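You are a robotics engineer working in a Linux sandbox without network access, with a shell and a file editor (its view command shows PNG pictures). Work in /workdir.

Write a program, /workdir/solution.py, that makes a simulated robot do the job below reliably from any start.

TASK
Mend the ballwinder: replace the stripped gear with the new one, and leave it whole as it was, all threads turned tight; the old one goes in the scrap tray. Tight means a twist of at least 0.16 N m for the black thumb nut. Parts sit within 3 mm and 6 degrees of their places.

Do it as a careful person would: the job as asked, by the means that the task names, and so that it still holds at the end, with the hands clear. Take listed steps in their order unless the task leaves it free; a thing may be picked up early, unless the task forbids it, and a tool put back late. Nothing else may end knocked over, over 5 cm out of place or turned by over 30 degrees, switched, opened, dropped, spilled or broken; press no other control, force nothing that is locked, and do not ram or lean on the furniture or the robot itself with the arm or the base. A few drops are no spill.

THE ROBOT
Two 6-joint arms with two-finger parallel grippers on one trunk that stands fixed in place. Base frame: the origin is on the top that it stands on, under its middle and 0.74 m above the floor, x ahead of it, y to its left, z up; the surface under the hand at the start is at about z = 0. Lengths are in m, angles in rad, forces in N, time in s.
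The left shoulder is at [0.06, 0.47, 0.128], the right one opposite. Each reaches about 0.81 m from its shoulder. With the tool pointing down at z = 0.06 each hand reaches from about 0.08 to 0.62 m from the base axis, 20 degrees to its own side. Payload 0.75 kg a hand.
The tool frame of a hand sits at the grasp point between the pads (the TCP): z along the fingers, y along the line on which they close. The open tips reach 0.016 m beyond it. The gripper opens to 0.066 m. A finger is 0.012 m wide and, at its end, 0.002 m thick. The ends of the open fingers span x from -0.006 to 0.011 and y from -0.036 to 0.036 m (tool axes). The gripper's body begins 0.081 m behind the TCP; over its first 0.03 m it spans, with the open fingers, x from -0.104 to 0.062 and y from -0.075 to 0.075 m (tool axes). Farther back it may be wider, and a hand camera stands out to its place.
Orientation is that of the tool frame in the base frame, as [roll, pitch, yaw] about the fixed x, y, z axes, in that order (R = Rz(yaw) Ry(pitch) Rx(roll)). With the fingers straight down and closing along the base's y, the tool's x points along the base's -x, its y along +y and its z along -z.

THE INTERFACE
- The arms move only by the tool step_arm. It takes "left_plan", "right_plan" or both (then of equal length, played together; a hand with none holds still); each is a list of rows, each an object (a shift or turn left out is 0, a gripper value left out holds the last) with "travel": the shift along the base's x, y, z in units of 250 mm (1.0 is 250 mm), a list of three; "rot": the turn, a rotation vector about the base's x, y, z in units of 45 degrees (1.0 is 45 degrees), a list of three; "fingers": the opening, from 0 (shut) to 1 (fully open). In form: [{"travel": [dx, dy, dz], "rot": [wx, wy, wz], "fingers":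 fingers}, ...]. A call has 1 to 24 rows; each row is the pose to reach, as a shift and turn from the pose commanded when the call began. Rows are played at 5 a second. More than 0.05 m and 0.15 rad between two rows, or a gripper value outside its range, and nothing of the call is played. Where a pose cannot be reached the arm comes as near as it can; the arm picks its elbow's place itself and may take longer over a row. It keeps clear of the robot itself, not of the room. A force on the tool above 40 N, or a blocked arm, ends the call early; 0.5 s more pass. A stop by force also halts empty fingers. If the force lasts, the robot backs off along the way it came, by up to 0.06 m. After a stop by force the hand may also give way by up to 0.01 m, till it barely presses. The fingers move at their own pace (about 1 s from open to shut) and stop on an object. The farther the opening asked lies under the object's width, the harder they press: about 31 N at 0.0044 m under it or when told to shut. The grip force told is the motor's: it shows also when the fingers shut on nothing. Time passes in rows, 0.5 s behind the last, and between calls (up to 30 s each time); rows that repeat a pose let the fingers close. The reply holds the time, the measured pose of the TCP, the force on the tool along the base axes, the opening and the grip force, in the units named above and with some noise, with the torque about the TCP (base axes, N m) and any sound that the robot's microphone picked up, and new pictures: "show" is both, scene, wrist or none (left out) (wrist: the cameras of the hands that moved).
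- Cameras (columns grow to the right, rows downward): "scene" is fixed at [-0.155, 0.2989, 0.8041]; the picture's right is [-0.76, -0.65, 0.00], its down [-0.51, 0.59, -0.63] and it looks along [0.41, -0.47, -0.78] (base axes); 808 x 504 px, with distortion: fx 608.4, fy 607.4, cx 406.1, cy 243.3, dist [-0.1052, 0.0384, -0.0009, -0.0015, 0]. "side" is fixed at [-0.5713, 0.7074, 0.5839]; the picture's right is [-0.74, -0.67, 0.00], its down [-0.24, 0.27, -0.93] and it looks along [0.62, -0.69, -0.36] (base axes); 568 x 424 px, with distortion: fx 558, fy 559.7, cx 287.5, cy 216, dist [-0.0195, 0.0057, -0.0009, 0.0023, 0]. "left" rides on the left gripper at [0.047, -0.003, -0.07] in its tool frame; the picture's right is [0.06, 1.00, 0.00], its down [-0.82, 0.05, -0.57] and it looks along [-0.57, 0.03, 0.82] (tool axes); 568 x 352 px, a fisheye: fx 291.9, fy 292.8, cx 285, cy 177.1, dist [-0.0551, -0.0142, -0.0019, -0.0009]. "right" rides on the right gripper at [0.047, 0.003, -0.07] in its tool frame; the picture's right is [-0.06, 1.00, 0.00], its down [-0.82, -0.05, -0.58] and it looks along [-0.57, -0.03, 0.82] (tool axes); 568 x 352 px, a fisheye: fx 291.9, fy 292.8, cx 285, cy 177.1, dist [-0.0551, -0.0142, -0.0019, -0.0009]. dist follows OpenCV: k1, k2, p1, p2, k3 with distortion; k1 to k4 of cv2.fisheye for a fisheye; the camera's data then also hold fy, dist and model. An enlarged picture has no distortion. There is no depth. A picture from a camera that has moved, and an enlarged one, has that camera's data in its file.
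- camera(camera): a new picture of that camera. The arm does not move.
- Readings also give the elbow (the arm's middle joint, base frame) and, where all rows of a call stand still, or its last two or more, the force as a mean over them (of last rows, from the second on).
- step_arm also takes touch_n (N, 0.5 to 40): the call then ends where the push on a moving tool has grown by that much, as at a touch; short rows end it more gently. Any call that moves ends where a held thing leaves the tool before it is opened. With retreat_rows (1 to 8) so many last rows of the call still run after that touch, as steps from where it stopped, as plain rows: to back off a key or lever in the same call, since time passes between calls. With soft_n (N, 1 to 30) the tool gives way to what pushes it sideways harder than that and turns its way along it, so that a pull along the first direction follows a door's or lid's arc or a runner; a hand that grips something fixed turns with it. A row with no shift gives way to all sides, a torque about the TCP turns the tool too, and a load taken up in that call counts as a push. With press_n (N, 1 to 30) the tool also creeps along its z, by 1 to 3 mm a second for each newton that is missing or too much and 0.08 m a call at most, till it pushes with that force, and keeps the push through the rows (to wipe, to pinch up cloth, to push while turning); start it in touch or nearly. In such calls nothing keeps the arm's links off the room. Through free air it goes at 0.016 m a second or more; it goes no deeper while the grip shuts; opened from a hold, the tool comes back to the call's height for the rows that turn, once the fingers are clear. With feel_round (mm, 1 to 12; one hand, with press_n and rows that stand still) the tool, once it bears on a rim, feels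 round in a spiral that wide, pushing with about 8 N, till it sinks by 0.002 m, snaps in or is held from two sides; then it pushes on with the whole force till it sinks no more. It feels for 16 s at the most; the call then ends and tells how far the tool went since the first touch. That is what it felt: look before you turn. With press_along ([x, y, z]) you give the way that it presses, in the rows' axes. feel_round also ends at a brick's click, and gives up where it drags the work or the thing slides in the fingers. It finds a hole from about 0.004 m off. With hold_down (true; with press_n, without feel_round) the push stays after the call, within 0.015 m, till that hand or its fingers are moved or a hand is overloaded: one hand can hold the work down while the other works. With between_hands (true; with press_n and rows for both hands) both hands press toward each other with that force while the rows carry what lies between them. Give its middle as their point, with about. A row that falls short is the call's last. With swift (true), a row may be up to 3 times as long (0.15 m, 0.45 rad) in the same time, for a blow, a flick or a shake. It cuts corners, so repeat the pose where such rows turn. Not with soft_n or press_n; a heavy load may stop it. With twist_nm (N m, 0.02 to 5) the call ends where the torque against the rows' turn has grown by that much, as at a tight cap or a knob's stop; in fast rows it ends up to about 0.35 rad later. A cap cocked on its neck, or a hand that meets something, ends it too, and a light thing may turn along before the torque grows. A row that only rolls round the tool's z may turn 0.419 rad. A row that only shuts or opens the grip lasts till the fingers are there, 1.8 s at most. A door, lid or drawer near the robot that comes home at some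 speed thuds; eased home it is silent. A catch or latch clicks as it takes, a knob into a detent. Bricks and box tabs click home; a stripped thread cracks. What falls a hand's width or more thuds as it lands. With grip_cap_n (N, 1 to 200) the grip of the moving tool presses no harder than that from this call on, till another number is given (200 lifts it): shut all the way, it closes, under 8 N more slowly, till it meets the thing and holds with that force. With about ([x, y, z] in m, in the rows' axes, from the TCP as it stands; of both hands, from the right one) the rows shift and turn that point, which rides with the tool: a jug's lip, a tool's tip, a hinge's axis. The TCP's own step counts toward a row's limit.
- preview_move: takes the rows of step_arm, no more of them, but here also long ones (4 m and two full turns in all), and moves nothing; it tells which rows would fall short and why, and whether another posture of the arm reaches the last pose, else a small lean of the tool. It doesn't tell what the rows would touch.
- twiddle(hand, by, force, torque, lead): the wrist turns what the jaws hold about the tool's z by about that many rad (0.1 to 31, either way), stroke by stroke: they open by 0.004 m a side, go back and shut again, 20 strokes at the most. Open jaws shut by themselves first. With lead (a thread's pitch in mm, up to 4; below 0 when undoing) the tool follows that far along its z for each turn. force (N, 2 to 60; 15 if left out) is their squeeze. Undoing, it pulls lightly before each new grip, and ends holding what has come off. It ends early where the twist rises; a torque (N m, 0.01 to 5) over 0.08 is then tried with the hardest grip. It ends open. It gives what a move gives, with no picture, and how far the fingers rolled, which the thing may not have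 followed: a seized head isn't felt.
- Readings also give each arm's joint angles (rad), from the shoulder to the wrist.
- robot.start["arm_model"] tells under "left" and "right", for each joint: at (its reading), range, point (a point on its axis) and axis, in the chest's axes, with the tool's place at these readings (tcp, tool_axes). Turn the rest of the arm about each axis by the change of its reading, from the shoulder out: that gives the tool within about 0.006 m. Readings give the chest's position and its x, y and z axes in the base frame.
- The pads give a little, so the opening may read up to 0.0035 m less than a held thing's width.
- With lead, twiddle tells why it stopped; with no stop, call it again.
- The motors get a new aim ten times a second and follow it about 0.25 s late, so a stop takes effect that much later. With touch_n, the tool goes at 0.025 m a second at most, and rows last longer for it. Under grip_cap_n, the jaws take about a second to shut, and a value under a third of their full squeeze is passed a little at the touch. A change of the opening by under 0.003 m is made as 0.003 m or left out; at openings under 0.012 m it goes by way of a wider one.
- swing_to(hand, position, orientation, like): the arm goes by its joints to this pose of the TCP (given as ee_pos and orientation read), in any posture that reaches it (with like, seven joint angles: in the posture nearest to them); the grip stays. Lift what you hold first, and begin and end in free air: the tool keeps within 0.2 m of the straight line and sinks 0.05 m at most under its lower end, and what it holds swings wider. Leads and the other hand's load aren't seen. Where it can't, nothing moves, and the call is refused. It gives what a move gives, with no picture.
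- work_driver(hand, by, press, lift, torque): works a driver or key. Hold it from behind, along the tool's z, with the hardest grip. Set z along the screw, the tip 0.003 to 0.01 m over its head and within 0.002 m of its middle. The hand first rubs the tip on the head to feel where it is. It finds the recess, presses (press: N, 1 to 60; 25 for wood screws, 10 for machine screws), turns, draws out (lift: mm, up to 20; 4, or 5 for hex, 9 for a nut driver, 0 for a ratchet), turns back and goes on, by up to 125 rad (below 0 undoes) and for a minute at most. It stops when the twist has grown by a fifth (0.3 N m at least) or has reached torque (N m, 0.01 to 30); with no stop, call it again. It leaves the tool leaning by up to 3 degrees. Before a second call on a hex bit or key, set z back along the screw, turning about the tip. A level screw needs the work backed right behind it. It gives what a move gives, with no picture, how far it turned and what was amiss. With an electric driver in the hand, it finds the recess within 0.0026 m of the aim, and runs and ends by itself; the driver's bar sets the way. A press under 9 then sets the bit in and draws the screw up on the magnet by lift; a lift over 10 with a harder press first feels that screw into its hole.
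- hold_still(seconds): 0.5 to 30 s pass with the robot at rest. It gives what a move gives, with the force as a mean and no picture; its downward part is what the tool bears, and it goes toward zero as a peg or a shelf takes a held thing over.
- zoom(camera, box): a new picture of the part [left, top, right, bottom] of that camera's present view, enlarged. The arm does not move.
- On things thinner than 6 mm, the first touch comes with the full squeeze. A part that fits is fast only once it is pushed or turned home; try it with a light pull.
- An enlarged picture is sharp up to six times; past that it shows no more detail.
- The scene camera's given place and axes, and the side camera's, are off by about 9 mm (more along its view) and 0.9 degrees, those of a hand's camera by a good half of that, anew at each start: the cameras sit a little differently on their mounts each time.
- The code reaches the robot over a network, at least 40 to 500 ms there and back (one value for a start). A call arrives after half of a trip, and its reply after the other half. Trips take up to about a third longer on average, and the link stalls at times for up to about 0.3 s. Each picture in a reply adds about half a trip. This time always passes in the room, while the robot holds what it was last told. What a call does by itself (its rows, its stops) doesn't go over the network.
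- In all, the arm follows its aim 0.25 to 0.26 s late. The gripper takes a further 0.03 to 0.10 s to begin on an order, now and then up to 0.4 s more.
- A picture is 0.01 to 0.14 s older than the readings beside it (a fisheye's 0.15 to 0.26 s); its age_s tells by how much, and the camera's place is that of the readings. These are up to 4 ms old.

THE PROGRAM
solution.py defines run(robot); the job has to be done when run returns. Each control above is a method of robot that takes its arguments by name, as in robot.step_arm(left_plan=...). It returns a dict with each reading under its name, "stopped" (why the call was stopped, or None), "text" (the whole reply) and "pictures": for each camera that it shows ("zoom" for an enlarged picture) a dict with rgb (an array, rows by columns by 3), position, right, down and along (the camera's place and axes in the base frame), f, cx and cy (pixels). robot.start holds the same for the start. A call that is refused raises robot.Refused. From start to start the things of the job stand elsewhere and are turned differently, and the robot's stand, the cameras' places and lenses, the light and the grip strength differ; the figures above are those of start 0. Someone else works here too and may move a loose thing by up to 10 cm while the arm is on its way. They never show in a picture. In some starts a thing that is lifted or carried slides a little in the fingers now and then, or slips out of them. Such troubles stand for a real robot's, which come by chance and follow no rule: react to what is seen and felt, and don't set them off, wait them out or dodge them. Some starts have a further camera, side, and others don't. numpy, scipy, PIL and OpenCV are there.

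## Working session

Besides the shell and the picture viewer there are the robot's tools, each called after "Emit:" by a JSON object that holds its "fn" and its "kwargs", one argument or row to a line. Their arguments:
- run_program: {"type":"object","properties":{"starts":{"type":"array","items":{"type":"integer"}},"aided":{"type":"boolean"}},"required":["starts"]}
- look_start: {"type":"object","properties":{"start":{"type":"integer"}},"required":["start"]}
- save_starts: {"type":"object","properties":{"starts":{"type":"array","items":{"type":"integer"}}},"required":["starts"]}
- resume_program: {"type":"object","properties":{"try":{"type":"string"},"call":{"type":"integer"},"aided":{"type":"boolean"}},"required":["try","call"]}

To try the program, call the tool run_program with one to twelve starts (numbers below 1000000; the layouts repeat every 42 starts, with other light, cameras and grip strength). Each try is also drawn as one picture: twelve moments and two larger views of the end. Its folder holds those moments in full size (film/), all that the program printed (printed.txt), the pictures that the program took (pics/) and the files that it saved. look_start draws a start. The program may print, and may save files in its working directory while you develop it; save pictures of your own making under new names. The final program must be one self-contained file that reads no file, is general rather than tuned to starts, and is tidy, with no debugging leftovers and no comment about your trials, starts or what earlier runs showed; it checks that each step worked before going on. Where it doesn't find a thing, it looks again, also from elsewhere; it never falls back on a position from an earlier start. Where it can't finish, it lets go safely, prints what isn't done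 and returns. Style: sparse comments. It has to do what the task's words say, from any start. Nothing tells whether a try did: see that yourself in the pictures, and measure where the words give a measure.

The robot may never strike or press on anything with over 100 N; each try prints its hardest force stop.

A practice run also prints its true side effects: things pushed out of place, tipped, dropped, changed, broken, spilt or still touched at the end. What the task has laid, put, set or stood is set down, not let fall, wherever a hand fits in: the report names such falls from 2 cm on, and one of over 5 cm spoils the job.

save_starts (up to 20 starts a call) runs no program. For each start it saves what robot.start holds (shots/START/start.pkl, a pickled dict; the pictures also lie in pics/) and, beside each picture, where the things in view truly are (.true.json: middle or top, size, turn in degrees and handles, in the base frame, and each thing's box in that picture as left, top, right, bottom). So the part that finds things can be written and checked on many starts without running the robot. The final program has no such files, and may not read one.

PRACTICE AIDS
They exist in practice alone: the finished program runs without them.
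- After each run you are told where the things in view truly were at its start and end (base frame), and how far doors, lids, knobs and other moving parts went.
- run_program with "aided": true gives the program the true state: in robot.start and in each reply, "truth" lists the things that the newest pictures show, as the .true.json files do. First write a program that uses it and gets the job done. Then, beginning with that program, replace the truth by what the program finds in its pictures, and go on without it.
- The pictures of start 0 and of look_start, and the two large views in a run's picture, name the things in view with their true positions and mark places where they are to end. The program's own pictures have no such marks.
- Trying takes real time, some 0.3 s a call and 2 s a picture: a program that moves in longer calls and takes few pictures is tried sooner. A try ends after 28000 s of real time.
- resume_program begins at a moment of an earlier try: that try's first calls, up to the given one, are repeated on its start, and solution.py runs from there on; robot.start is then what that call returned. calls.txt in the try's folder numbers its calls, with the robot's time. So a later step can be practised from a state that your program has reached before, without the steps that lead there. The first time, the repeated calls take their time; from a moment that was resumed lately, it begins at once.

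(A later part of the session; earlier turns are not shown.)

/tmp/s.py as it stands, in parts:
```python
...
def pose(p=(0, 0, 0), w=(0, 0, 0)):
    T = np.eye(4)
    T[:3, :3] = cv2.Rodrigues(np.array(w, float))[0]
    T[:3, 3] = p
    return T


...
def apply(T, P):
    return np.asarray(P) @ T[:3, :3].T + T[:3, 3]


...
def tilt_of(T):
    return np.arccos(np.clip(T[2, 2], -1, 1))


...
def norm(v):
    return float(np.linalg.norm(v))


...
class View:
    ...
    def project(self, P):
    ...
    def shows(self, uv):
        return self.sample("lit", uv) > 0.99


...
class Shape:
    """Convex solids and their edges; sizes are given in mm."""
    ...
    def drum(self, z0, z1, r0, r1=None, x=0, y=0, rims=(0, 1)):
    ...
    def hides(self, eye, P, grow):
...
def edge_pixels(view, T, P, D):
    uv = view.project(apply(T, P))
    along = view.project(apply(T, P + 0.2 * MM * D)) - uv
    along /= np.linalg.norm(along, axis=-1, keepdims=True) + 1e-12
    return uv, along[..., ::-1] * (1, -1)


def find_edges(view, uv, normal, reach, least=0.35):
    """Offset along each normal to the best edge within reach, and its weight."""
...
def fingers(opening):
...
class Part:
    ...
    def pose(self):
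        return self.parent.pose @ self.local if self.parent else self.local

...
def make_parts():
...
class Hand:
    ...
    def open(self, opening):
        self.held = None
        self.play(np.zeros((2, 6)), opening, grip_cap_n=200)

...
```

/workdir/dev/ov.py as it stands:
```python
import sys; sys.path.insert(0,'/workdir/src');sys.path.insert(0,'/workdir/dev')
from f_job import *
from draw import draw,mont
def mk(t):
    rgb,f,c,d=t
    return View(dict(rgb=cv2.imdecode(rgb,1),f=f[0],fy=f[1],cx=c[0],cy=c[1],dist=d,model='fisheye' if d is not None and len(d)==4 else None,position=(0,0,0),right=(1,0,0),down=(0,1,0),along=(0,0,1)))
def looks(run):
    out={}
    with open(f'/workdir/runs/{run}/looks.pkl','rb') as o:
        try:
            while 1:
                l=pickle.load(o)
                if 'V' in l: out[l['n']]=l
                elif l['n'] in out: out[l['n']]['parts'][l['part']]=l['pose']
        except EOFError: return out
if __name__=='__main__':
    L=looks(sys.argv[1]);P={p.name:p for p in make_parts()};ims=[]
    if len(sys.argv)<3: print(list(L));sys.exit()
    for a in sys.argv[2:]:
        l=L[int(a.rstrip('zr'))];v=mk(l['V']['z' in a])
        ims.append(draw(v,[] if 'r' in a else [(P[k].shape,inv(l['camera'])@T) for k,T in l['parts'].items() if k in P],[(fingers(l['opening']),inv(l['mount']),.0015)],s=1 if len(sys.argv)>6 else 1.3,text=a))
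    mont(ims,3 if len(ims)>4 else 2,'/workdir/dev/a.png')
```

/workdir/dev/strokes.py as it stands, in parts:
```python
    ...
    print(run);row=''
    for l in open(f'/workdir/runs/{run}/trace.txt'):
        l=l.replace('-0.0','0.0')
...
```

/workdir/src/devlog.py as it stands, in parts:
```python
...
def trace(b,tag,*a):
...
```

View /workdir/dev/a.png

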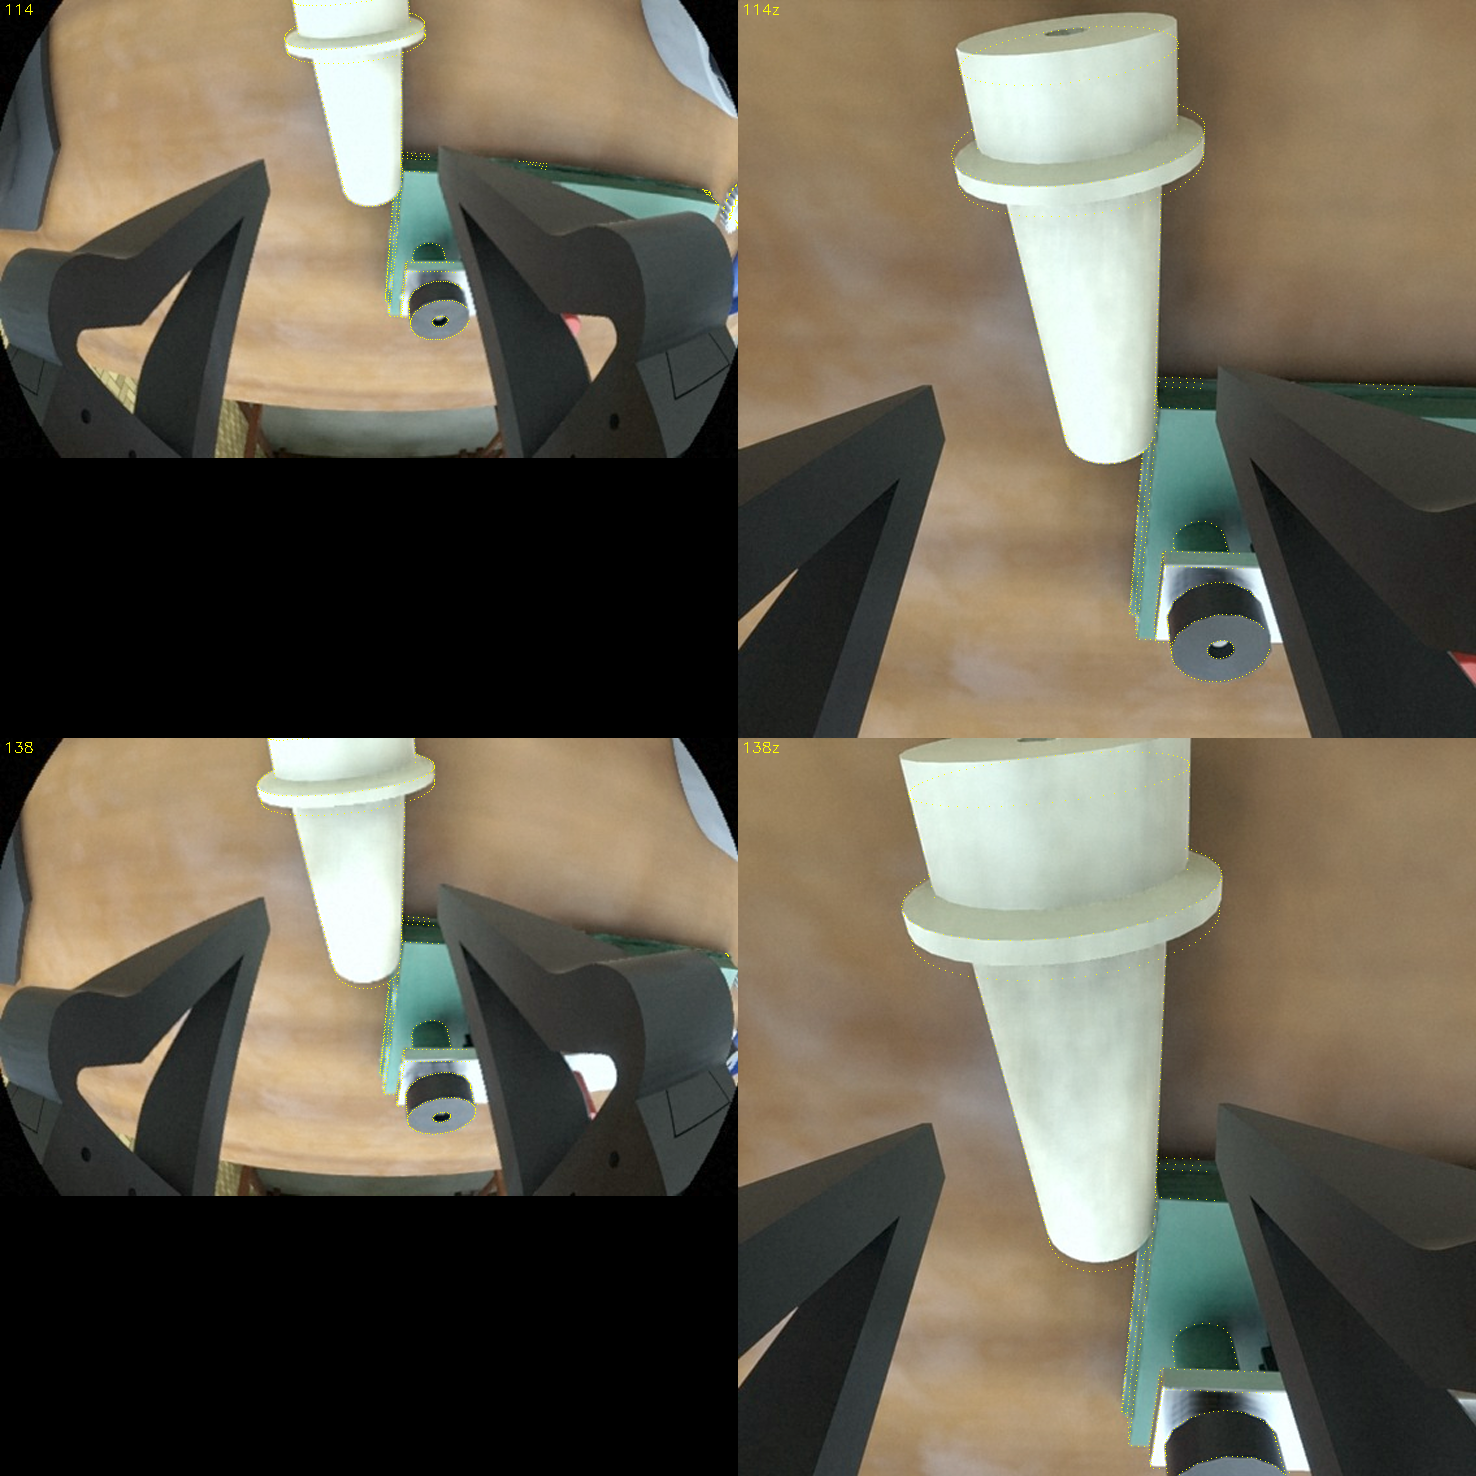

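```bash
cd /workdir && cat src/b_view.py
```

```text
from a_geom import *  # BUILD


# ---------------------------------------------------------------- pictures

class View:
    """A picture with its lens; points are given in the camera's frame."""

    def __init__(self, picture):
        self.rgb = picture["rgb"].astype(np.float32)
        self.f = np.array([picture["f"], picture.get("fy") or picture["f"]])
        self.centre = np.array([picture["cx"], picture["cy"]])
        self.dist = picture.get("dist")
        self.fisheye = picture.get("model") == "fisheye"
        self.stated = pose(picture["position"],
                           rotvec(np.c_[picture["right"], picture["down"], picture["along"]]))
        lit = np.ones(self.rgb.shape[:2], np.uint8)
        if self.fisheye:
            v, u = np.indices(lit.shape)
            lit[np.hypot(u - self.centre[0], v - self.centre[1]) > 0.49 * lit.shape[1]] = 0
        lit = cv2.erode(lit, np.ones((5, 5), np.uint8), borderValue=0)
        self.maps = {"lit": lit.astype(np.float32)}

    def project(self, P):
        x, y, z = np.moveaxis(np.asarray(P, float), -1, 0)
        if self.fisheye:
            r = np.hypot(x, y) + 1e-12
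            t = np.minimum(np.arctan2(r, z), 1.35)
            scale = t * np.polyval([*self.dist[::-1], 1], t * t) / r
            x, y = x * scale, y * scale
        else:
            z = np.maximum(z, 0.3 * np.hypot(x, y) + 1e-6)
            x, y = x / z, y / z
            if self.dist is not None:
                k1, k2, p1, p2, k3 = self.dist
                r2 = np.minimum(x * x + y * y, 1.2)
                scale = np.polyval([k3, k2, k1, 1], r2)
                x, y = (x * scale + 2 * p1 * x * y + p2 * (r2 + 2 * x * x),
                        y * scale + 2 * p2 * x * y + p1 * (r2 + 2 * y * y))
        return np.stack([x, y], -1) * self.f + self.centre

    def map(self, name):
        if name not in self.maps:
            self.maps[name] = TONES[name](self).astype(np.float32)
        return self.maps[name]

    def edge_distances(self):
        """Distance to the nearest edge, for each of eight edge directions."""
        if "edges" not in self.maps:
            root = cv2.GaussianBlur(np.sqrt(self.rgb + 10), (0, 0), 0.9)
            gx, gy = (cv2.Sobel(root, cv2.CV_32F, *d) * 25 for d in ((1, 0), (0, 1)))
            channel = (gx * gx + gy * gy).argmax(-1)[..., None]
            gx, gy = (np.take_along_axis(g, channel, -1)[..., 0] for g in (gx, gy))
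            edge = cv2.Canny(gx.astype(np.int16), gy.astype(np.int16), 30, 60, L2gradient=True) * self.maps["lit"] > 0
            angle = np.arctan2(gy, gx)
            self.maps["edges"] = np.array([
                cv2.distanceTransform(np.uint8(~edge | (abs(wrap(angle - k * np.pi / 8, np.pi)) > 0.4)),
                                      cv2.DIST_L2, 3) for k in range(8)])
        return self.maps["edges"]

    def sample(self, name, uv):
        return sample(self.map(name), uv)

    def shows(self, uv):
        return self.sample("lit", uv) > 0.99


def sample(image, uv):
    count = uv[..., 0].size
    grid = np.zeros((-(-count // 1000) * 1000 or 1000, 2), np.float32)
    grid[:count] = uv.reshape(-1, 2)
    out = cv2.remap(image, grid.reshape(-1, 1000, 2), None, cv2.INTER_LINEAR, borderMode=cv2.BORDER_REPLICATE)
    return out.reshape(len(grid), -1)[:count].reshape(uv.shape[:-1] + image.shape[2:])


def ramp(x, zero, one):
    return np.clip((x - zero) / (one - zero), 0, 1)


def ratio(view, i, j):
    return view.map("log")[..., i] - view.map("log")[..., j]


def warmth(view):
    """Whether red outweighs green about as much as on the table's wood, whatever the colour cast."""
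    warm = ratio(view, 0, 1)
    wood = (abs(warm - 0.38) < 0.18) & (abs(ratio(view, 1, 2) - warm) < 0.3) & (view.map("tone")[..., 0] > 70)
    return ramp(warm - np.percentile(np.r_[warm[wood], 0.35], 75), -0.19, -0.13)


def lightness(view):
    """Logarithm of each channel against the green of the table's wood."""
    wood = view.map("wood") > 0.5
    return view.map("log") - np.median(view.map("log")[wood | ~wood.any(), 1])


TONES = {
    "tone": lambda v: cv2.GaussianBlur(v.rgb, (0, 0), 0.7),
    "log": lambda v: np.log(v.map("tone") + 8),
    "dark": lambda v: -np.log(v.map("tone").max(-1) + 15),
    "red": lambda v: ramp(ratio(v, 0, 1) - ratio(v, 1, 2), 0.45, 0.7),
    "yellow": lambda v: ramp(ratio(v, 1, 2) - ratio(v, 0, 1), 0.45, 0.75) * ramp(ratio(v, 0, 1), 0.0, 0.1),
    "green": lambda v: ramp(ratio(v, 1, 0), 0.0, 0.2) * ramp(ratio(v, 1, 2), -0.25, -0.1),
    "blue": lambda v: ramp(ratio(v, 2, 0), 0.25, 0.5) * ramp(ratio(v, 2, 1), 0.1, 0.3),
    "warm": warmth,
    "wood": lambda v: v.map("warm") * (1 - v.map("red")) * (1 - v.map("yellow")),
    "plain": lambda v: (1 - v.map("warm")) * (1 - v.map("green")) * (1 - v.map("blue")),
    "pale": lambda v: v.map("plain") * ramp(lightness(v)[..., 1], -0.3, 0.1),
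    "dim": lambda v: ramp(lightness(v).max(-1), 0.05, -0.35) * (1 - v.map("green")) * (1 - v.map("blue")),
    "black": lambda v: np.maximum(v.map("dim"), v.map("plain")),  # it may glare
}


# ---------------------------------------------------------------- shapes

class Shape:
    """Convex solids and their edges; sizes are given in mm."""

    def __init__(self, step=1.5):
        self.step = step
        self.points, self.tangents = np.zeros((0, 3)), np.zeros((0, 3))
        self.solids, self.drums = [], []

    def add(self, P, tangent):
        self.points = np.r_[self.points, P * MM]
        self.tangents = np.r_[self.tangents, np.broadcast_to(tangent, P.shape)]
        return self

    def spread(self, length):
        n = max(int(length / self.step + 0.37), 2)
        return (np.arange(n)[:, None] + 0.5) / n

    def line(self, *corners):
        for a, b in zip(np.array(corners[:-1], float), np.array(corners[1:], float)):
            self.add(a + (b - a) * self.spread(norm(b - a)), (b - a) / norm(b - a))
        return self

    def ring(self, z, r, x=0, y=0):
        t = 2 * np.pi * self.spread(max(2 * np.pi * r, 24 * self.step))
        return self.add(np.c_[x + r * np.cos(t), y + r * np.sin(t), z + 0 * t],
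                        np.c_[-np.sin(t), np.cos(t), 0 * t])

    def solid(self, corners):
        corners = np.array(corners, float) * MM
        planes = np.unique(ConvexHull(corners).equations.round(6), axis=0)
        self.solids.append((corners, planes))
        return self

    def box(self, x0, x1, y0, y1, z0, z1):
        loop = [(x0, y0), (x1, y0), (x1, y1), (x0, y1), (x0, y0)]
        for z in (z0, z1):
            self.line(*[(*c, z) for c in loop])
        for c in loop[:4]:
            self.line((*c, z0), (*c, z1))
        return self.solid([(*c, z) for c in loop[:4] for z in (z0, z1)])

    def drum(self, z0, z1, r0, r1=None, x=0, y=0, rims=(0, 1)):
        ends = (z0, r0), (z1, r1 or r0)
        for i in rims:
            self.ring(*ends[i], x, y)
        t = self.spread(z1 - z0)
        self.drums.append((np.array([x, y]) * MM, (ends[0] + np.subtract(*ends[::-1]) * t) * MM,
                           (ends[1][1] - r0) / (z1 - z0)))
        turn = np.arange(20) * np.pi / 10
        return self.solid([(x + r * np.cos(a), y + r * np.sin(a), z) for z, r in ends for a in turn])

    def edges(self, eye):
        """Edge points and their directions, with the drums' outlines as seen from eye."""
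        points, tangents = [self.points], [self.tangents]
        for centre, zr, slope in self.drums:
            d = eye[:2] - centre
            cosine = (zr[0, 1] + slope * (eye[2] - zr[0, 0])) / (norm(d) + 1e-9)
            if abs(cosine) < 0.95:
                for a in np.arctan2(d[1], d[0]) + np.array([-1, 1]) * np.arccos(cosine):
                    u = np.array([np.cos(a), np.sin(a)])
                    points.append(np.c_[centre + zr[:, 1:] * u, zr[:, 0]])
                    tangents.append(np.tile([*slope * u, 1], (len(zr), 1)))
        return np.vstack(points), np.vstack(tangents)

    def hides(self, eye, P, grow):
        hidden = np.zeros(len(P), bool)
        for _, planes in self.solids:
            start = planes[:, :3] @ eye + planes[:, 3] - grow
            rate = (P - eye) @ planes[:, :3].T + 1e-15
            t = -start / rate
            enter = np.where(rate < 0, t, 0).max(1, initial=0)
            hidden |= enter < np.where(rate > 0, t, 1).min(1, initial=1)
        return hidden


def visible_edges(shape, T, screens):
    """The edges of a shape at T (camera frame) that neither it nor the screens hide."""
    eye = inv(T)[:3, 3]
    P, D = shape.edges(eye)
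    seen = ~shape.hides(eye, P, -0.15 * MM)
    P, D = P[seen], D[seen]
    for screen, S, grow in screens:
        S = inv(S)
        seen = ~screen.hides(S[:3, 3], apply(S @ T, P), grow)
        P, D = P[seen], D[seen]
    return P, D


def edge_pixels(view, T, P, D):
    uv = view.project(apply(T, P))
    along = view.project(apply(T, P + 0.2 * MM * D)) - uv
    along /= np.linalg.norm(along, axis=-1, keepdims=True) + 1e-12
    return uv, along[..., ::-1] * (1, -1)


def find_edges(view, uv, normal, reach, least=0.35):
    """Offset along each normal to the best edge within reach, and its weight."""
    steps = np.arange(-reach - 1.5, reach + 1.6, 0.5)
    across = uv[:, None] + steps[:, None] * normal[:, None]
    side = normal[:, None, ::-1] * (1, -1)
    profile = sum(view.sample("tone", across + k * side) for k in (-1, 0, 1)) / 3
    profile /= 2 * np.sqrt(profile.mean((1, 2), keepdims=True) + 10)
    g = np.linalg.norm(profile[:, 4:] - profile[:, :-4], axis=-1) * view.shows(across[:, 2:-2])
    before, here, after = g[:, :-2], g[:, 1:-1], g[:, 2:]
    offsets = steps[3:-3]
    peaks = np.where((here >= before) & (here > after) & (here > least), here, 0)
    best = (np.sqrt(peaks) * np.exp(-(offsets / reach) ** 2)).argmax(1)
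    a, b, c, peak = (m[np.arange(len(uv)), best] for m in (before, here, after, peaks))
    fine = np.clip(0.25 * (a - c) / np.minimum(a - 2 * b + c, -1e-6), -0.25, 0.25)
    return offsets[best] + fine, np.clip(peak / (4 * least), 0, 1)


def firmness(sigma):
    return np.linalg.inv(sigma) if np.ndim(sigma) == 2 else np.diag(np.array(sigma, float) ** -2)


def seek(view, layout, sigma, screens=()):
    """Random search, ever finer, for the place where the shapes' edges meet the picture's."""
    rng = np.random.default_rng(0)
    x = np.zeros(len(sigma))
    items = layout(x)
    nudged = [layout(x + d) for d in np.eye(len(x)) * 1e-5]
    found = []
    for i, (shape, T) in enumerate(items):
        P, D = visible_edges(shape, T, [*screens, *[(s, S, 0.0) for s, S in items[:i] + items[i + 1:]]])
        uv, normal = edge_pixels(view, T, P, D)
        J = np.stack([view.project(apply(n[i][1], P)) - uv for n in nudged], -1) * 1e5
        seen = view.shows(uv)
        found.append((uv[seen], normal[seen], J[seen]))
    uv, normal, J = (np.concatenate(m) for m in zip(*found))
    if len(uv) < 10:
        return x
    way = np.round(np.arctan2(normal[:, 1], normal[:, 0]) * 8 / np.pi).astype(int) % 8
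    share = np.bincount(way)[way] ** -0.7
    used = rng.choice(len(uv), min(len(uv), 300), False, share / share.sum())
    uv, way, J = uv[used], way[used], J[used].reshape(-1, len(x))
    distances, prior, motion = view.edge_distances(), firmness(sigma), J.T @ J / len(uv)
    limit = np.array(distances.shape[:0:-1]) - 1
    spread = np.sqrt(np.trace(np.linalg.solve(prior, motion)))
    best = np.zeros((1, len(x)))
    for stage, scale in enumerate(np.geomspace(max(spread / 2.5, 1.5), 0.5, 7)):
        cover = np.linalg.inv(prior + motion / scale ** 2 if stage else prior / 1.5)
        tries = rng.multivariate_normal(0 * x, cover, 800 if stage else 2500, check_valid="ignore")
        tries = np.r_[best, tries + best[np.arange(len(tries)) % len(best)]]
        at = np.clip(np.rint(uv + (tries @ J.T).reshape(len(tries), -1, 2)), 0, limit).astype(int)
        cost = np.minimum(distances[way, at[..., 1], at[..., 0]] / (1.5 * scale + 1.5), 1).mean(1)
        cost += 0.002 * ((tries @ prior) * tries).sum(1)
        best = tries[cost.argsort()[:max(60 >> stage, 8)]]
    return best[0]


def fit(views, layout, x, sigma, screens=(), reaches=(4, 3, 2, 2)):
    """Fit x so that the shapes of layout(x) lie on the pictures' edges.

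    Gives x, its covariance, and the share of edge points matched in the worst direction.
    """
    x = np.array(x, float)
    prior = firmness(sigma)
    for reach in reaches:
        items = layout(x)
        nudged = [layout(x + d) for d in np.eye(len(x)) * 1e-5]
        rows = [np.zeros((0, len(x) + 4))]
        for i, (shape, T) in enumerate(items):
            others = [(s, S, 0.0) for s, S in items[:i] + items[i + 1:]]
            all_P, all_D = visible_edges(shape, T, [*screens, *others])
            for view in views:
                uv, normal = edge_pixels(view, T, all_P, all_D)
                seen = view.shows(uv)
                if seen.any():
                    P, uv, normal = all_P[seen], uv[seen], normal[seen]
                    J = [((view.project(apply(n[i][1], P)) - uv) * normal).sum(1) * 1e5 for n in nudged]
                    offset, weight = find_edges(view, uv, normal, reach)
                    rows.append(np.c_[np.transpose(J), offset, weight, normal])
        rows = np.vstack(rows)
        J, offset, weight, normal = rows[:, :-4], rows[:, -4], rows[:, -3], rows[:, -2:]
        step = np.zeros(len(x))
        for scale in np.geomspace(reach, max(reach / 5, 0.5), 6):
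            w = 0.25 * weight / (1 + ((offset - J @ step) / scale) ** 2) ** 2
            H = J.T @ (J * w[:, None]) + prior
            step = np.linalg.solve(H, J.T @ (w * offset) - prior @ x)
        x += step
    matched = normal[(weight > 0) & (abs(offset - J @ step) < 1.25)]
    shares = np.linalg.eigvals(np.linalg.solve(normal.T @ normal + np.eye(2), matched.T @ matched))
    return x, np.linalg.inv(H), shares.real.min()


def outline(view, items, size=None, origin=(0, 0)):
    mask = np.zeros(size or view.rgb.shape[:2], np.uint8)
    for shape, T, *_ in items:
        for corners, _ in shape.solids:
            P = apply(T, corners)
            if (P[:, 2] > 0.35 * np.linalg.norm(P, axis=1)).any():
                uv = view.project(P[P[:, 2] > 0]) - origin
                cv2.fillConvexPoly(mask, cv2.convexHull(np.int32(uv * 16)), 1, shift=4)
    return mask


def grown(mask, pixels):
    return cv2.dilate(mask, cv2.getStructuringElement(cv2.MORPH_ELLIPSE, (2 * pixels + 1,) * 2))


CELL = 4 * MM
GRID = np.moveaxis(np.mgrid[-0.2:0.6:CELL, -0.52:0.52:CELL, 0:1][..., 0], 0, -1)


def cell_of(P):
    return tuple(np.clip(np.rint((P - GRID[0, 0])[..., k] / CELL), 0, GRID.shape[k] - 1).astype(int) for k in (0, 1))


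class Sight:
    """Pictures from one place, and the shapes that stand in their way."""

    def __init__(self, views, camera, screens=()):
        self.views, self.view, self.camera, self.screens = views, views[0], camera, list(screens)

    def pixels(self, P):
        return self.view.project(apply(inv(self.camera), P))

    def hiding(self, parts):
        return self.screens + [(p.shape, inv(self.camera) @ p.pose, 0.0) for p in parts]

    def open_pixels(self, parts=()):
        return self.view.map("lit") * (1 - grown(outline(self.view, self.hiding(parts)), 2))

    def plan(self, tone):
        """A tone as it lies on the table."""
        return sample(self.view.map(tone) * self.open_pixels(), self.pixels(GRID))

    def share(self, tone, part, T, others=()):
        """How much of the part's outline at T has this tone; a sliver of it counts for little."""
        whole = outline(self.view, [(part.shape, inv(self.camera) @ T)])
        seen = whole * self.open_pixels([p for p in others if p.pose[2, 3] > T[2, 3] + 3 * MM])
        return (seen * self.view.map(tone)).sum() / max(seen.sum() + 30, 0.3 * whole.sum())

    def spot(self, part, rests, others, near=None, within=1.0):
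        """Poses at which the part's outline encloses its colour, best first, with their contrast."""
        known = self.open_pixels(others)
        image = (self.view.map(part.tone) - 0.5 * self.view.map("wood")) * known
        middle = np.mean([apply(T, part.middle) for T in rests], 0) * (0, 0, 1)
        plan = sample(image, self.pixels(GRID + middle))
        scale = part.width / CELL / 3
        blobs = cv2.GaussianBlur(plan, (0, 0), scale) - cv2.GaussianBlur(plan, (0, 0), 2.5 * scale)
        blobs *= cv2.GaussianBlur(np.maximum(plan, 0), (0, 0), scale)
        if near is not None:
            blobs *= np.linalg.norm(GRID[..., :2] - near[:2], axis=-1) < within
        blobs *= blobs == grown(blobs, int(3 * scale))
        found = []
        for cell in np.argsort(-blobs, None)[:min(6, (blobs > 0.02).sum())]:
            seed = GRID.reshape(-1, 3)[cell]
            tries = [pose((seed - apply(T, part.middle)) * (1, 1, 0)) @ T for T in rests]
            tries = sorted((self.slide(part, T, image, known) for T in tries), key=lambda m: -m[0])
            found += [self.slide(part, T, image, known) for _, T in tries[:4]]
        return sorted(found, key=lambda m: -m[0])

    def slide(self, part, T, image, known):
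        uv = self.pixels(apply(T, part.corners))
        low, span = np.int32(uv.min(0)), np.int32(np.ptp(uv, axis=0)) + 2
        rim, reach = int(2 + 0.15 * span.min()), int(0.6 * span.max())
        if span.max() > 600:
            return 0.0, T
        inside = outline(self.view, [(part.shape, inv(self.camera) @ T)], tuple(span[::-1] + 2 * rim), low - rim)
        shift = np.c_[np.eye(2), rim + reach - low]
        crops = [cv2.warpAffine(m, shift, (span + 2 * (rim + reach)).tolist()) for m in (image, known)]
        contrast = 0
        for sign, mask in ((1, inside), (-1, grown(inside, rim) - inside)):
            total, seen = (cv2.matchTemplate(m, np.float32(mask / max(mask.sum(), 1)), cv2.TM_CCORR) for m in crops)
            contrast += sign * total / np.maximum(seen, 0.7)
        _, best, _, at = cv2.minMaxLoc(contrast)
        here, *beside = self.pixels(apply(T, part.middle) + np.eye(3, k=-1) * MM)
        step = np.linalg.lstsq(np.transpose(beside - here), np.subtract(at, reach), rcond=None)[0] * MM
        return best, pose((*step, 0)) @ T

    def match(self, part, T, sigma, others, frame=None):
        """Refine a pose on the part's edges; sigma is in the axes of frame. Gives the score and the pose."""
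        frame = T if frame is None else frame
        to_camera, local, screens = inv(self.camera) @ frame, inv(frame) @ T, self.hiding(others)
        layout = lambda x: [(part.shape, to_camera @ pose(x[:3], x[3:]) @ local)]
        x, _, score = fit(self.views, layout, seek(self.view, layout, sigma, screens), sigma, screens)
        return score, frame @ pose(x[:3], x[3:]) @ local
```

```bash
cd /workdir && cat src/c_shapes.py
```

```text
from b_view import *  # BUILD


def disc(z0, z1, r, x=0, y=0):
    return [(x + r * np.cos(a), y + r * np.sin(a), z) for z in (z0, z1) for a in np.arange(20) * np.pi / 10]


def fingers(opening):
    shape = Shape(1.0)
    for side in (1, -1):
        flip = np.array([1, side, 1])
        root = np.array([0, opening / MM / 2, 0])
        shape.line(*(root + [(14.95, 14.83, -14.05), (9.05, 1.56, 15.95), (9.05, -0.02, 15.95),
                             (-0.72, -0.15, 15.6), (-22.89, 6.07, -44.4)]) * flip)
        shape.solid((root + [(9.05, 0, 15.95), (9.05, 1.5, 15.95), (-0.7, -0.1, 15.6), (-0.7, 1.5, 15.6),
                             (22.7, 32.3, -54), (22.7, 7.3, -54), (-26.3, 7.2, -54), (-26.3, 32, -54)]) * flip)
        shape.solid((root + [(x, y, z) for x in (12, 28) for y in (6, 26) for z in (-38, -62)]) * flip)
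        shape.solid((root + [(x, y, z) for x in (-26, 0, 24) for y in (7, 20, 36, 70) for z in (-54, -70)]) * flip)
    return shape


def robot_shape():
    """The trunk's pole and the feet of the arms."""
    shape = Shape().solid(disc(0, 60, 47)).solid(disc(60, 100, 37))
    for z in range(0, 500, 50):
        shape.solid(disc(z + 90, z + 91, 22, -0.28 * z) + disc(z + 140, z + 141, 22, -0.28 * (z + 50)))
    for y in (-470, 470):
        shape.solid(disc(0, 20, 110, 60, y) + disc(20, 130, 60, 60, y)).solid(disc(0, 45, 65, -90, y))
    return shape


def find_mount(views, opening, stated):
    """The hand camera's true pose in the tool frame, from the outline of the fingers."""
    shape, view = fingers(opening), views[0]
    P, D = shape.points[::3], shape.tangents[::3]
    inward = 5 * edge_pixels(view, inv(stated), P, D)[1] * np.sign(P[:, 1:2])
    shifts = np.mgrid[-18:19:2, -16:17:2, -24:25:3].reshape(3, -1).T * MM
    uv = view.project(apply(inv(stated), P - shifts[:, None]))
    contrast = np.clip(view.sample("dark", uv + inward) - view.sample("dark", uv - inward), -0.7, 0.7)
    x, _, score = fit(views, lambda x: [(shape, inv(moved(stated, x)))],
                      np.r_[shifts[contrast.mean(1).argmax()], 0, 0, 0],
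                      [6 * MM] * 3 + [0.35 * DEG] * 3, reaches=(10, 6, 4, 2, 2))
    return moved(stated, x) if score > 0.6 else None


# ---------------------------------------------------------------- parts

class Part:
    """A thing whose origin is on its axis at its foot, and which rides on a parent: a hand, the winder or none.

    In mm: home is its seat on the winder (along, up), tips the height of the fingertips on it, entry the height
    over the seat at which it meets its pins, lead how far beyond them it then seems from the hand's camera,
    and handle where it is held when it has fallen over.
    tilts are the ways it can lie on the table, in degrees about x and y, the upright one first.
    """

    def __init__(self, name, tone, shape, width=0, home=(0, 0), tips=0, entry=0, lead=-0.7, handle=(0, 0, 0),
                 tilts=((0, 0),), headings=None):
        self.name, self.tone, self.shape, self.tilts, self.headings = name, tone, shape, tilts, headings
        self.width, self.tips, self.entry, self.lead = np.array([width, tips, entry, lead]) * MM
        self.home, self.handle = flat(home[0] * MM, 0, home[1] * MM), np.array(handle) * MM
        self.corners = np.vstack([corners for corners, _ in shape.solids])
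        self.middle = (self.corners.min(0) + self.corners.max(0)) / 2
        self.dots = np.r_[self.corners[::3], shape.points[::8]]
        self.parent, self.local = None, None
        self.lost = self.fast = False
        self.parked = True

    @property
    def pose(self):
        return self.parent.pose @ self.local if self.parent else self.local

    @property
    def centre(self):
        return apply(self.pose, self.middle)

    @property
    def top(self):
        return apply(self.pose, self.corners)[:, 2].max()

    def place(self, T, parent):
        self.parent, self.local = parent, inv(parent.pose) @ T if parent else T

    def sunk(self, T):
        return apply(T, self.corners)[:, 2].min() < -9 * MM

    def lying(self, T):
        """The pose turned like T in which the part rests on the table at the origin."""
        return pose(-np.r_[apply(T, self.middle)[:2], apply(T, self.corners)[:, 2].min()]) @ T

    def rests(self, tilt):
        T = self.lying(pose(w=np.r_[tilt, 0] * DEG))
        count = 48 if np.ptp(self.corners[:, 0]) > 0.2 else 24
        return [turn @ T for turn in spins(count if self.headings or tilt[0] % 180 else 1)]


class Winder:
    def __init__(self, belief):
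        self.belief, self.block = belief, belief.add([10 * MM, 10 * MM, 2 * DEG])

    @property
    def pose(self):
        x, y, yaw = self.belief.mean[self.block]
        return flat(x, y, 0, yaw)


def base_shape():
    shape = Shape(2).box(-118, 118, -46, 46, 0, 3.2).box(-116.3, 116.3, -44.5, 44.5, 3.2, 16.6)
    for x in (-100, 100):
        shape.drum(17, 39, 7.8, x=x).drum(39, 57, 2.8, x=x, rims=(1,))
    return shape.solid(disc(17, 47, 4, 9)).ring(47, 3, 9)


def train_shape():
    shape = Shape()
    for x, top, r in ((-47, 28, 38), (-47, 63, 4.5), (41, 28, 14), (41, 63, 3.5)):
        shape.solid(disc(17, top, r, x))
    return shape


def gear_shape():
    shape = Shape(1).drum(10, 20, 9, rims=(1,)).ring(0, 4.3).ring(20, 4.3).solid(disc(0, 10, 21))
    for turn in range(0, 360, 18):
        for z in (0, 10):
            shape.line(*[(r * np.cos((turn + a) * DEG), r * np.sin((turn + a) * DEG), z)
                         for a, r in ((-6.7, 17.5), (-1.9, 22), (1.9, 22), (6.7, 17.5))])
    return shape


def bridge_shape():
    shape = Shape().box(-114, 114, -14, 14, 0, 6)
    for x, r in ((-100, 3.55), (-47, 6.5), (9, 4.65), (41, 5.6), (100, 3.55)):
        shape.ring(6, r, x)
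    return shape


def crank_shape():
    shape = Shape(1).drum(0, 20.4, 9.9).drum(20.7, 46.3, 8.3, y=-44)
    for x in (-7, 7):
        shape.line((x, -7, 20.7), (x, -50, 20.7)).line((x, -7, 16), (x, -50, 16))
    return shape.solid([(x, y, z) for x in (-7, 7) for y in (0, -25, -50) for z in (16, 20.7)])


def make_parts():
    cone = Shape().drum(0, 13, 19.2, rims=(0,)).drum(13, 18, 24.2).drum(18, 89, 16.2, 12.7, rims=(1,))
    nut = dict(shape=Shape(1).drum(0, 3.6, 7, rims=(0,)).drum(3.6, 14.6, 12.2).ring(0, 3.25).ring(14.6, 3.25),
               width=23, tips=4.5, entry=12, handle=(0, 0, 9), tilts=[(0, 0), (90, 0), (180, 0)])
    gear = dict(shape=gear_shape(), width=38, home=(9, 18), tips=3, entry=29, handle=(0, 0, 5),
                tilts=[(0, 0), (90, 0), (138, 0), (180, 0)])
    return [Part("base", "green", base_shape(), 92, headings=[0]),
            Part("gear train", "black", train_shape()),
            Part("tray", "blue", Shape(3).box(-60, 60, -45, 45, 0, 25), 90, headings=[0]),
            Part("cone", "pale", cone, 26, (41, 49), 66, 14, 0.7, (0, 0, 52), [(0, 0), (100, 0)]),
            Part("crank", "red", crank_shape(), 19, (-47, 49), 4, 14, 0, (0, -44, 36),
                 [(22, 0), (0, 90), (0, -90), (-145, 0)], [-90]),
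            Part("nut by the crank", "black", home=(-100, 45), **nut),
            Part("nut by the cone", "black", home=(100, 45), **nut),
            Part("bridge", "pale", bridge_shape(), 27, (0, 39), 0.5, 24, headings=[0, 180]),
            Part("stripped gear", "yellow", **gear),
            Part("new gear", "pale", **gear)]
```

```bash
cd /workdir && cat src/a_geom.py src/devlog.py dev/stub_drop.py; ls runs | tail -40
```

```text
from itertools import chain

import cv2
import numpy as np
from scipy.linalg import block_diag
from scipy.spatial import ConvexHull
from scipy.spatial.transform import Rotation

MM = 1e-3
DEG = np.pi / 180


# ---------------------------------------------------------------- poses

def pose(p=(0, 0, 0), w=(0, 0, 0)):
    T = np.eye(4)
    T[:3, :3] = cv2.Rodrigues(np.array(w, float))[0]
    T[:3, 3] = p
    return T


def inv(T):
    U = np.eye(4)
    U[:3, :3] = T[:3, :3].T
    U[:3, 3] = -T[:3, :3].T @ T[:3, 3]
    return U


def apply(T, P):
    return np.asarray(P) @ T[:3, :3].T + T[:3, 3]


def rotvec(R):
    return Rotation.from_matrix(R[:3, :3]).as_rotvec()


def gap(A, B):
    """Shift and turn, in outer axes, that lead from pose A to pose B."""
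    return np.r_[B[:3, 3] - A[:3, 3], rotvec(B[:3, :3] @ A[:3, :3].T)]


def moved(T, d):
    U = pose(T[:3, 3] + d[:3], d[3:])
    U[:3, :3] = U[:3, :3] @ T[:3, :3]
    return U


def raised(T, dz):
    return pose((0, 0, dz)) @ T


def flat(x, y, z=0.0, yaw=0.0):
    return pose((x, y, z), (0, 0, yaw))


def down(p, yaw, lean=0.0):
    """Tool pose with the fingers down, leaning toward yaw, where the camera looks too."""
    return flat(*p, yaw) @ pose(w=(0, np.pi - lean, 0))


def yaw_of(T):
    return np.arctan2(T[1, 0], T[0, 0])


def heading(T):
    return np.arctan2(-T[0, 1], T[1, 1])


def tilt_of(T):
    return np.arccos(np.clip(T[2, 2], -1, 1))


def spins(count):
    return [flat(0, 0, 0, 2 * np.pi * i / count) for i in range(count)]


def wrap(a, period=2 * np.pi):
    return (a + period / 2) % period - period / 2


def norm(v):
    return float(np.linalg.norm(v))


def sigmas(mm, degrees):
    return np.r_[np.broadcast_to(mm, 3) * MM, np.broadcast_to(degrees, 3) * DEG]
import numpy as np, pickle, time
from a_geom import *
f=lambda v:'['+' '.join('%.1f'%x for x in np.ravel(v))+']'
fg=lambda d:f(np.array(d)/([MM]*3+[DEG]*3))
NAMES={'base':'ballwinder base','tray':'scrap tray','cone':'winding cone','crank':'ballwinder crank','bridge':'bridge plate','nut by the crank':'black thumb nut','nut by the cone':'black thumb nut'}
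MID={'cone':(0,0,.045),'crank':(0,-.0207,.024),'bridge':(0,0,.003),'tray':(0,0,.0125),'nut by the crank':(0,0,.0073),'nut by the cone':(0,0,.0073)}
T0=time.time()
def truerel(b,part,T):
    tr=b.robot.truth;B=tr.get('ballwinder base');c=tr.get(NAMES.get(part.name,part.name))
    if not B or not c: return ''
    B=B[0];mine=apply(inv(b.winder.pose)@T,MID.get(part.name,(0,0,.01)));Wt=inv(flat(*B['centre'][:2],0,B['yaw']*DEG))
    t=min(c,key=lambda t:norm(apply(Wt,t['centre'])-mine))
    return 'true-est %s tilt %s'%(f((apply(Wt,t['centre'])-mine)/MM).replace('.0',''),t['tilt'])
def trace(b,tag,*a):
    if tag=='look':
        h,s,*a=a;a=[h.name[0]]+a
        with open('looks.pkl','ab') as o: pickle.dump(dict(n=b.robot.n,hand=h.name,camera=s.camera,mount=h.mount,opening=h.opening,W=b.winder.pose,q=h.q,reading=h.reading,parts={p.name:p.pose for p in b.others()},fitted=[p.name for p in b.parts if p.parent is b.winder],V=[(cv2.imencode('.jpg',v.rgb.astype(np.uint8),[1,93])[1],v.f,v.centre,v.dist) for v in s.views]),o)
    if tag in('locate','spot'):
        p,T,*a=a;a=[p.name,fg(gap(p.pose,T)) if p.local is not None else f(T[:3,3]/MM),*a,truerel(b,p,T)]
        with open('looks.pkl','ab') as o: pickle.dump(dict(n=b.robot.n,part=p.name,pose=T),o)
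    if tag=='hand':
        h,*a=a;a=[*a,h.name[0],'tip',f(apply(inv(b.winder.pose)@h.pose,(.0025,0,.016))*1e3),'ax',f(h.pose[:2,2]/DEG),'roll %.1f'%h.roll(h.pose),'F',f(h.force),'Tz %.2f op %.1f'%(h.torque[2],h.opening*1e3)]
    with open('trace.txt','a') as o: print(b.robot.n,tag,*a,file=o)
class Tap:
    def __init__(s,robot,n=0): s.r=robot;s.n=n;s.start=robot.start;s.Refused=robot.Refused;s.truth={};s.t=0
    def __getstate__(s): return dict(n=s.n,truth=s.truth,t=s.t)
    def __getattr__(s,k):
        if k.startswith('__') or k=='r': raise AttributeError(k)
        def call(**a):
            s.n+=1;r=getattr(s.r,k)(**a);new={};s.t=r.get('t',s.t)
            for t in r.get('truth') or []:
                if 'centre' in t: new.setdefault(t['name'],[]).append(t)
            s.truth.update(new)
            ex=[l for l in r['text'].split('\n') if l and not l.startswith(('left_','right_','chest','t:','taken','left joints','right joints','stops so far')) and 'times; it' not in l]
            if ex and k!='preview_move':
                with open('trace.txt','a') as o: print(s.n,'!!',k,' / '.join(ex)[:230].replace('; the commanded pose is now the measured one','='),file=o)
            return r
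        return call
import sys; sys.path.insert(0,'/workdir/dev')
from drive import *
PLANS={42:{2:.5,7:.4,9:.7},69:{5:.4,8:.95,9:.3},51:{3:.7,8:.3,9:.9}}
def run(robot):
    import builtins
    out=builtins.print
    builtins.print=lambda *a,**k: None if str(a[0]).endswith("slipped out of the fingers.") else out(*a,**k)
    n=int(os.getcwd().split("start")[-1]);rng=np.random.default_rng(n)
    plan={(n+4*i)%12+1:rng.uniform(.1,1) for i in range(3)}
    drive(robot,first=dropper(PLANS.get(n,plan)))
051_start142
051_start143
051_start144
051_start145
051_start146
051_start147
051_start148
051_start149
052_start139
052_start141
052_start147
052_start150
052_start151
052_start152
052_start153
052_start154
052_start155
052_start156
052_start160
052_start161
053_start157
053_start158
053_start159
053_start162
053_start163
053_start164
053_start176
053_start177
053_start189
053_start203
054_start165
054_start166
054_start167
054_start168
054_start190
054_start191
054_start192
054_start193
054_start42
054_start69
```

```bash
cd /workdir && cat > dev/conefit.py <<'EOF'
import sys,re,glob; sys.path.insert(0,'/workdir/dev')
from ov import *
P={p.name:p for p in make_parts()}
# params: z0 r0 | r0b(top of skirt) z1 z2 rf | rb rt zt
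names='z0 r0 r0b z1 z2 rf rb rt zt'.split()
p0=np.array([0,19.2,19.2,13,18,24.2,16.2,12.7,89.])
def shape(p): return Shape().drum(p[0],p[3],p[1],p[2],rims=(0,)).drum(p[3],p[4],p[5]).drum(p[4],p[8],p[6],p[7],rims=(1,))
def pts(p,eye):
    A,D,K=[],[],[]
    t=np.arange(72)*np.pi/36
    for k,(z,r) in enumerate(((p[0],p[1]),(p[3],p[5]),(p[4],p[5]),(p[8],p[7]))):
        A.append(np.c_[r*np.cos(t),r*np.sin(t),z+0*t]);D.append(np.c_[-np.sin(t),np.cos(t),0*t]);K+=[k]*72
    e=eye/MM
    for k,(za,zb,ra,rb,n) in enumerate(((p[0],p[3],p[1],p[2],8),(p[3],p[4],p[5],p[5],2),(p[4],p[8],p[6],p[7],40))):
        s=(np.arange(n)+.5)/n;sl=(rb-ra)/(zb-za);c=np.clip((ra+sl*(e[2]-za))/norm(e[:2]),-.99,.99)
        for a in np.arctan2(e[1],e[0])+np.array([-1,1])*np.arccos(c):
            r=ra+(rb-ra)*s;A.append(np.c_[r*np.cos(a),r*np.sin(a),za+(zb-za)*s]);D.append(np.tile([sl*np.cos(a),sl*np.sin(a),1],(n,1)));K+=[4+k]*n
    return np.vstack(A)*MM,np.vstack(D),np.array(K)
def collect(runs,each=8):
    out=[]
    for run in runs:
        L=looks(run);ns=sorted({int(l.split()[0]) for l in open(f'runs/{run}/trace.txt') if ' locate cone' in l and ('True' in l)})
        ns=[n for n in ns if n in L];ns=ns[::max(1,len(ns)//each)]
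        for n in ns:
            l=L[n];v=mk(l['V'][1]);C=inv(l['camera'])
            scr=[(fingers(l['opening']),inv(l['mount']),.0015)]+[(P[k].shape,C@T,0.) for k,T in l['parts'].items() if k in P and k!='cone']
            out.append(dict(id=(run,n),v=v,T=C@l['parts']['cone'],W=l['parts']['cone'],scr=scr,x=np.zeros(6),seated='cone' in l['fitted']))
    return out
if __name__=='__main__':
    S=collect(sys.argv[1:]);p=p0.copy();print(len(S),sum(tilt_of(s['W'])>1 for s in S))
    for reach in (16,12,10,8,6,4,3,2,2):
        Hs=np.diag(1/np.array([5,5,5,5,5,.001,5,5,.001])**2);gs=-Hs@(p-p0);keep=[];stat=[]
        for s in S:
            Tf=lambda x:s['T']@pose(x[:3]*MM,x[3:]*DEG)
            T=Tf(s['x']);eye=inv(T)[:3,3];A,D,K=pts(p,eye)
            ok=~shape(p).hides(eye,A,-.3*MM)
            for sc,M,g in s['scr']: M=inv(M);ok&=~sc.hides(M[:3,3],apply(M@T,A),g)
            uv,nr=edge_pixels(s['v'],T,A,D);ok&=s['v'].shows(uv)
            if ok.sum()<10: continue
            Jp=np.array([((s['v'].project(apply(T,pts(p+d,eye)[0]))-uv)*nr).sum(1)*100 for d in np.eye(9)*.01]).T[ok]
            Jx=np.array([((s['v'].project(apply(Tf(s['x']+d),A))-uv)*nr).sum(1)*100 for d in np.eye(6)*.01]).T[ok]
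            off,w=find_edges(s['v'],uv[ok],nr[ok],reach);stat.append(np.c_[K[ok],(abs(off)<1.25)&(w>0),w>0,0*off+(tilt_of(s['W'])>1)])
            w=w/(1+(off/(reach/2))**2)**2*.25
            Hxx=Jx.T@(Jx*w[:,None])+np.eye(6)/9;Hxp=Jx.T@(Jp*w[:,None]);gx=Jx.T@(w*off)-s['x']/9
            Hi=np.linalg.inv(Hxx);Hs=Hs+Jp.T@(Jp*w[:,None])-Hxp.T@Hi@Hxp;gs=gs+Jp.T@(w*off)-Hxp.T@Hi@gx;keep.append((s,Hi,Hxp,gx))
        dp=np.linalg.solve(Hs,gs);p+=dp
        for s,Hi,Hxp,gx in keep: s['x']+=Hi@(gx-Hxp@dp)
        st=np.vstack(stat)
        print(reach,p.round(2),[['%.2f/%.2f'%tuple(st[(st[:,0]==k)&(st[:,3]==ly),1:3].mean(0)) for k in range(7)] for ly in (0,1)])
    X=np.array([s['x'] for s in S if s['seated']]);print('seated shift',X.mean(0).round(2),X.std(0).round(2))
EOF
grep -l "locate cone.*True.*tilt 100" runs/05*/trace.txt runs/04*/trace.txt; python3 dev/conefit.py 054_start192 054_start191 054_start168 052_start150 052_start151 2>&1 | grep -v Warn | cut -c1-330
```

```text
runs/054_start168/trace.txt
runs/054_start191/trace.txt
runs/054_start192/trace.txt
runs/042_start0/trace.txt
runs/042_start17/trace.txt
runs/048_start0/trace.txt
runs/048_start17/trace.txt
runs/049_start50/trace.txt
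runs/049_start66/trace.txt
48 10
16 [8.000e-02 1.940e+01 1.896e+01 1.497e+01 1.846e+01 2.420e+01 1.624e+01
 1.239e+01 8.900e+01] [['0.21/0.84', '0.43/1.00', '0.81/1.00', '0.58/0.92', '0.50/1.00', '0.99/1.00', '0.74/0.95'], ['0.66/0.91', '0.16/0.90', '0.67/0.99', '0.33/0.93', '1.00/1.00', '0.50/1.00', '0.73/1.00']]
12 [ 0.32 19.32 18.88 16.13 18.78 24.2  16.2  12.36 89.  ] [['0.44/0.94', '0.76/1.00', '0.94/1.00', '0.65/0.91', '1.00/1.00', '0.99/1.00', '0.79/0.95'], ['0.70/0.93', '0.26/0.93', '0.69/0.99', '0.38/0.95', '0.90/1.00', '0.85/1.00', '0.75/1.00']]
10 [ 0.3  19.24 18.82 16.59 18.95 24.2  16.18 12.33 89.  ] [['0.59/1.00', '0.84/1.00', '0.94/1.00', '0.68/0.91', '0.75/1.00', '1.00/1.00', '0.82/0.95'], ['0.70/0.97', '0.33/0.92', '0.60/0.99', '0.41/0.96', '0.93/1.00', '0.60/1.00', '0.76/1.00']]
8 [ 0.13 19.19 18.8  16.87 18.98 24.2  16.18 12.32 89.  ] [['0.71/1.00', '0.86/1.00', '0.94/1.00', '0.70/0.90', '0.75/1.00', '0.99/0.99', '0.83/0.94'], ['0.75/0.99', '0.31/0.92', '0.51/0.99', '0.42/0.95', '0.91/1.00', '0.51/1.00', '0.79/0.99']]
6 [2.000e-02 1.917e+01 1.880e+01 1.714e+01 1.896e+01 2.420e+01 1.618e+01
 1.231e+01 8.900e+01] [['0.75/1.00', '0.89/1.00', '0.95/1.00', '0.72/0.90', '0.75/1.00', '0.99/0.99', '0.85/0.94'], ['0.79/1.00', '0.31/0.92', '0.49/0.97', '0.43/0.94', '0.95/0.98', '0.56/1.00', '0.80/1.00']]
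4 [1.000e-02 1.918e+01 1.881e+01 1.747e+01 1.890e+01 2.420e+01 1.618e+01
 1.232e+01 8.900e+01] [['0.80/1.00', '0.91/1.00', '0.95/0.99', '0.74/0.88', '0.75/1.00', '0.99/0.99', '0.86/0.93'], ['0.90/1.00', '0.37/0.89', '0.48/0.96', '0.44/0.82', '0.94/0.96', '0.62/1.00', '0.84/0.99']]
3 [-1.000e-02  1.920e+01  1.880e+01  1.763e+01  1.883e+01  2.420e+01
  1.618e+01  1.231e+01  8.900e+01] [['0.87/1.00', '0.94/1.00', '0.95/0.99', '0.74/0.86', '0.75/0.75', '0.99/0.99', '0.86/0.92'], ['0.96/1.00', '0.56/0.85', '0.50/0.77', '0.49/0.77', '0.90/0.92', '0.67/1.00', '0.85/0.99']]
2 [-0.15 19.18 18.85 17.65 18.74 24.2  16.18 12.3  89.  ] [['0.87/1.00', '0.96/0.99', '0.96/0.98', '0.74/0.82', '0.75/0.75', '0.99/0.99', '0.86/0.90'], ['0.96/0.99', '0.66/0.77', '0.52/0.62', '0.52/0.71', '0.88/0.91', '0.74/1.00', '0.85/0.96']]
2 [-0.23 19.17 18.9  17.66 18.67 24.2  16.18 12.3  89.  ] [['0.87/1.00', '0.96/0.99', '0.96/0.98', '0.73/0.82', '0.75/0.75', '0.99/0.99', '0.86/0.90'], ['0.96/0.99', '0.65/0.76', '0.53/0.62', '0.54/0.71', '0.90/0.91', '0.78/1.00', '0.84/0.95']]
seated shift [-0.03 -0.02  1.49 -0.12 -0.27 -0.  ] [0.12 0.07 0.36 0.35 0.24 0.  ]
```

```bash
cd /workdir && python3 - <<'EOF'
import sys; sys.path.insert(0,'/workdir/dev')
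from ov import *
L=looks('054_start192');ims=[]
for n,(x0,y0,x1,y1) in ((114,(130,0,400,190)),(138,(100,0,400,210)),(158,(0,0,568,568)),(124,(0,0,568,568)),(47,(0,0,568,568)),(39,(0,0,568,568))):
    v=mk(L[n]['V'][1]);print(v.rgb.shape)
    im=v.rgb[y0:y1,x0:x1].astype(np.uint8);s=700/im.shape[1];im=cv2.resize(im,None,fx=s,fy=s,interpolation=cv2.INTER_CUBIC);ims.append(im)
rows=[np.hstack([i[:min(a.shape[0] for a in ims[k:k+2])] for i in ims[k:k+2]]) for k in (0,2,4)]
cv2.imwrite('dev/a.png',np.vstack(rows)[...,::-1])
EOF
```

```text
(568, 568, 3)
(568, 568, 3)
(568, 568, 3)
(568, 568, 3)
(568, 568, 3)
(568, 568, 3)
```

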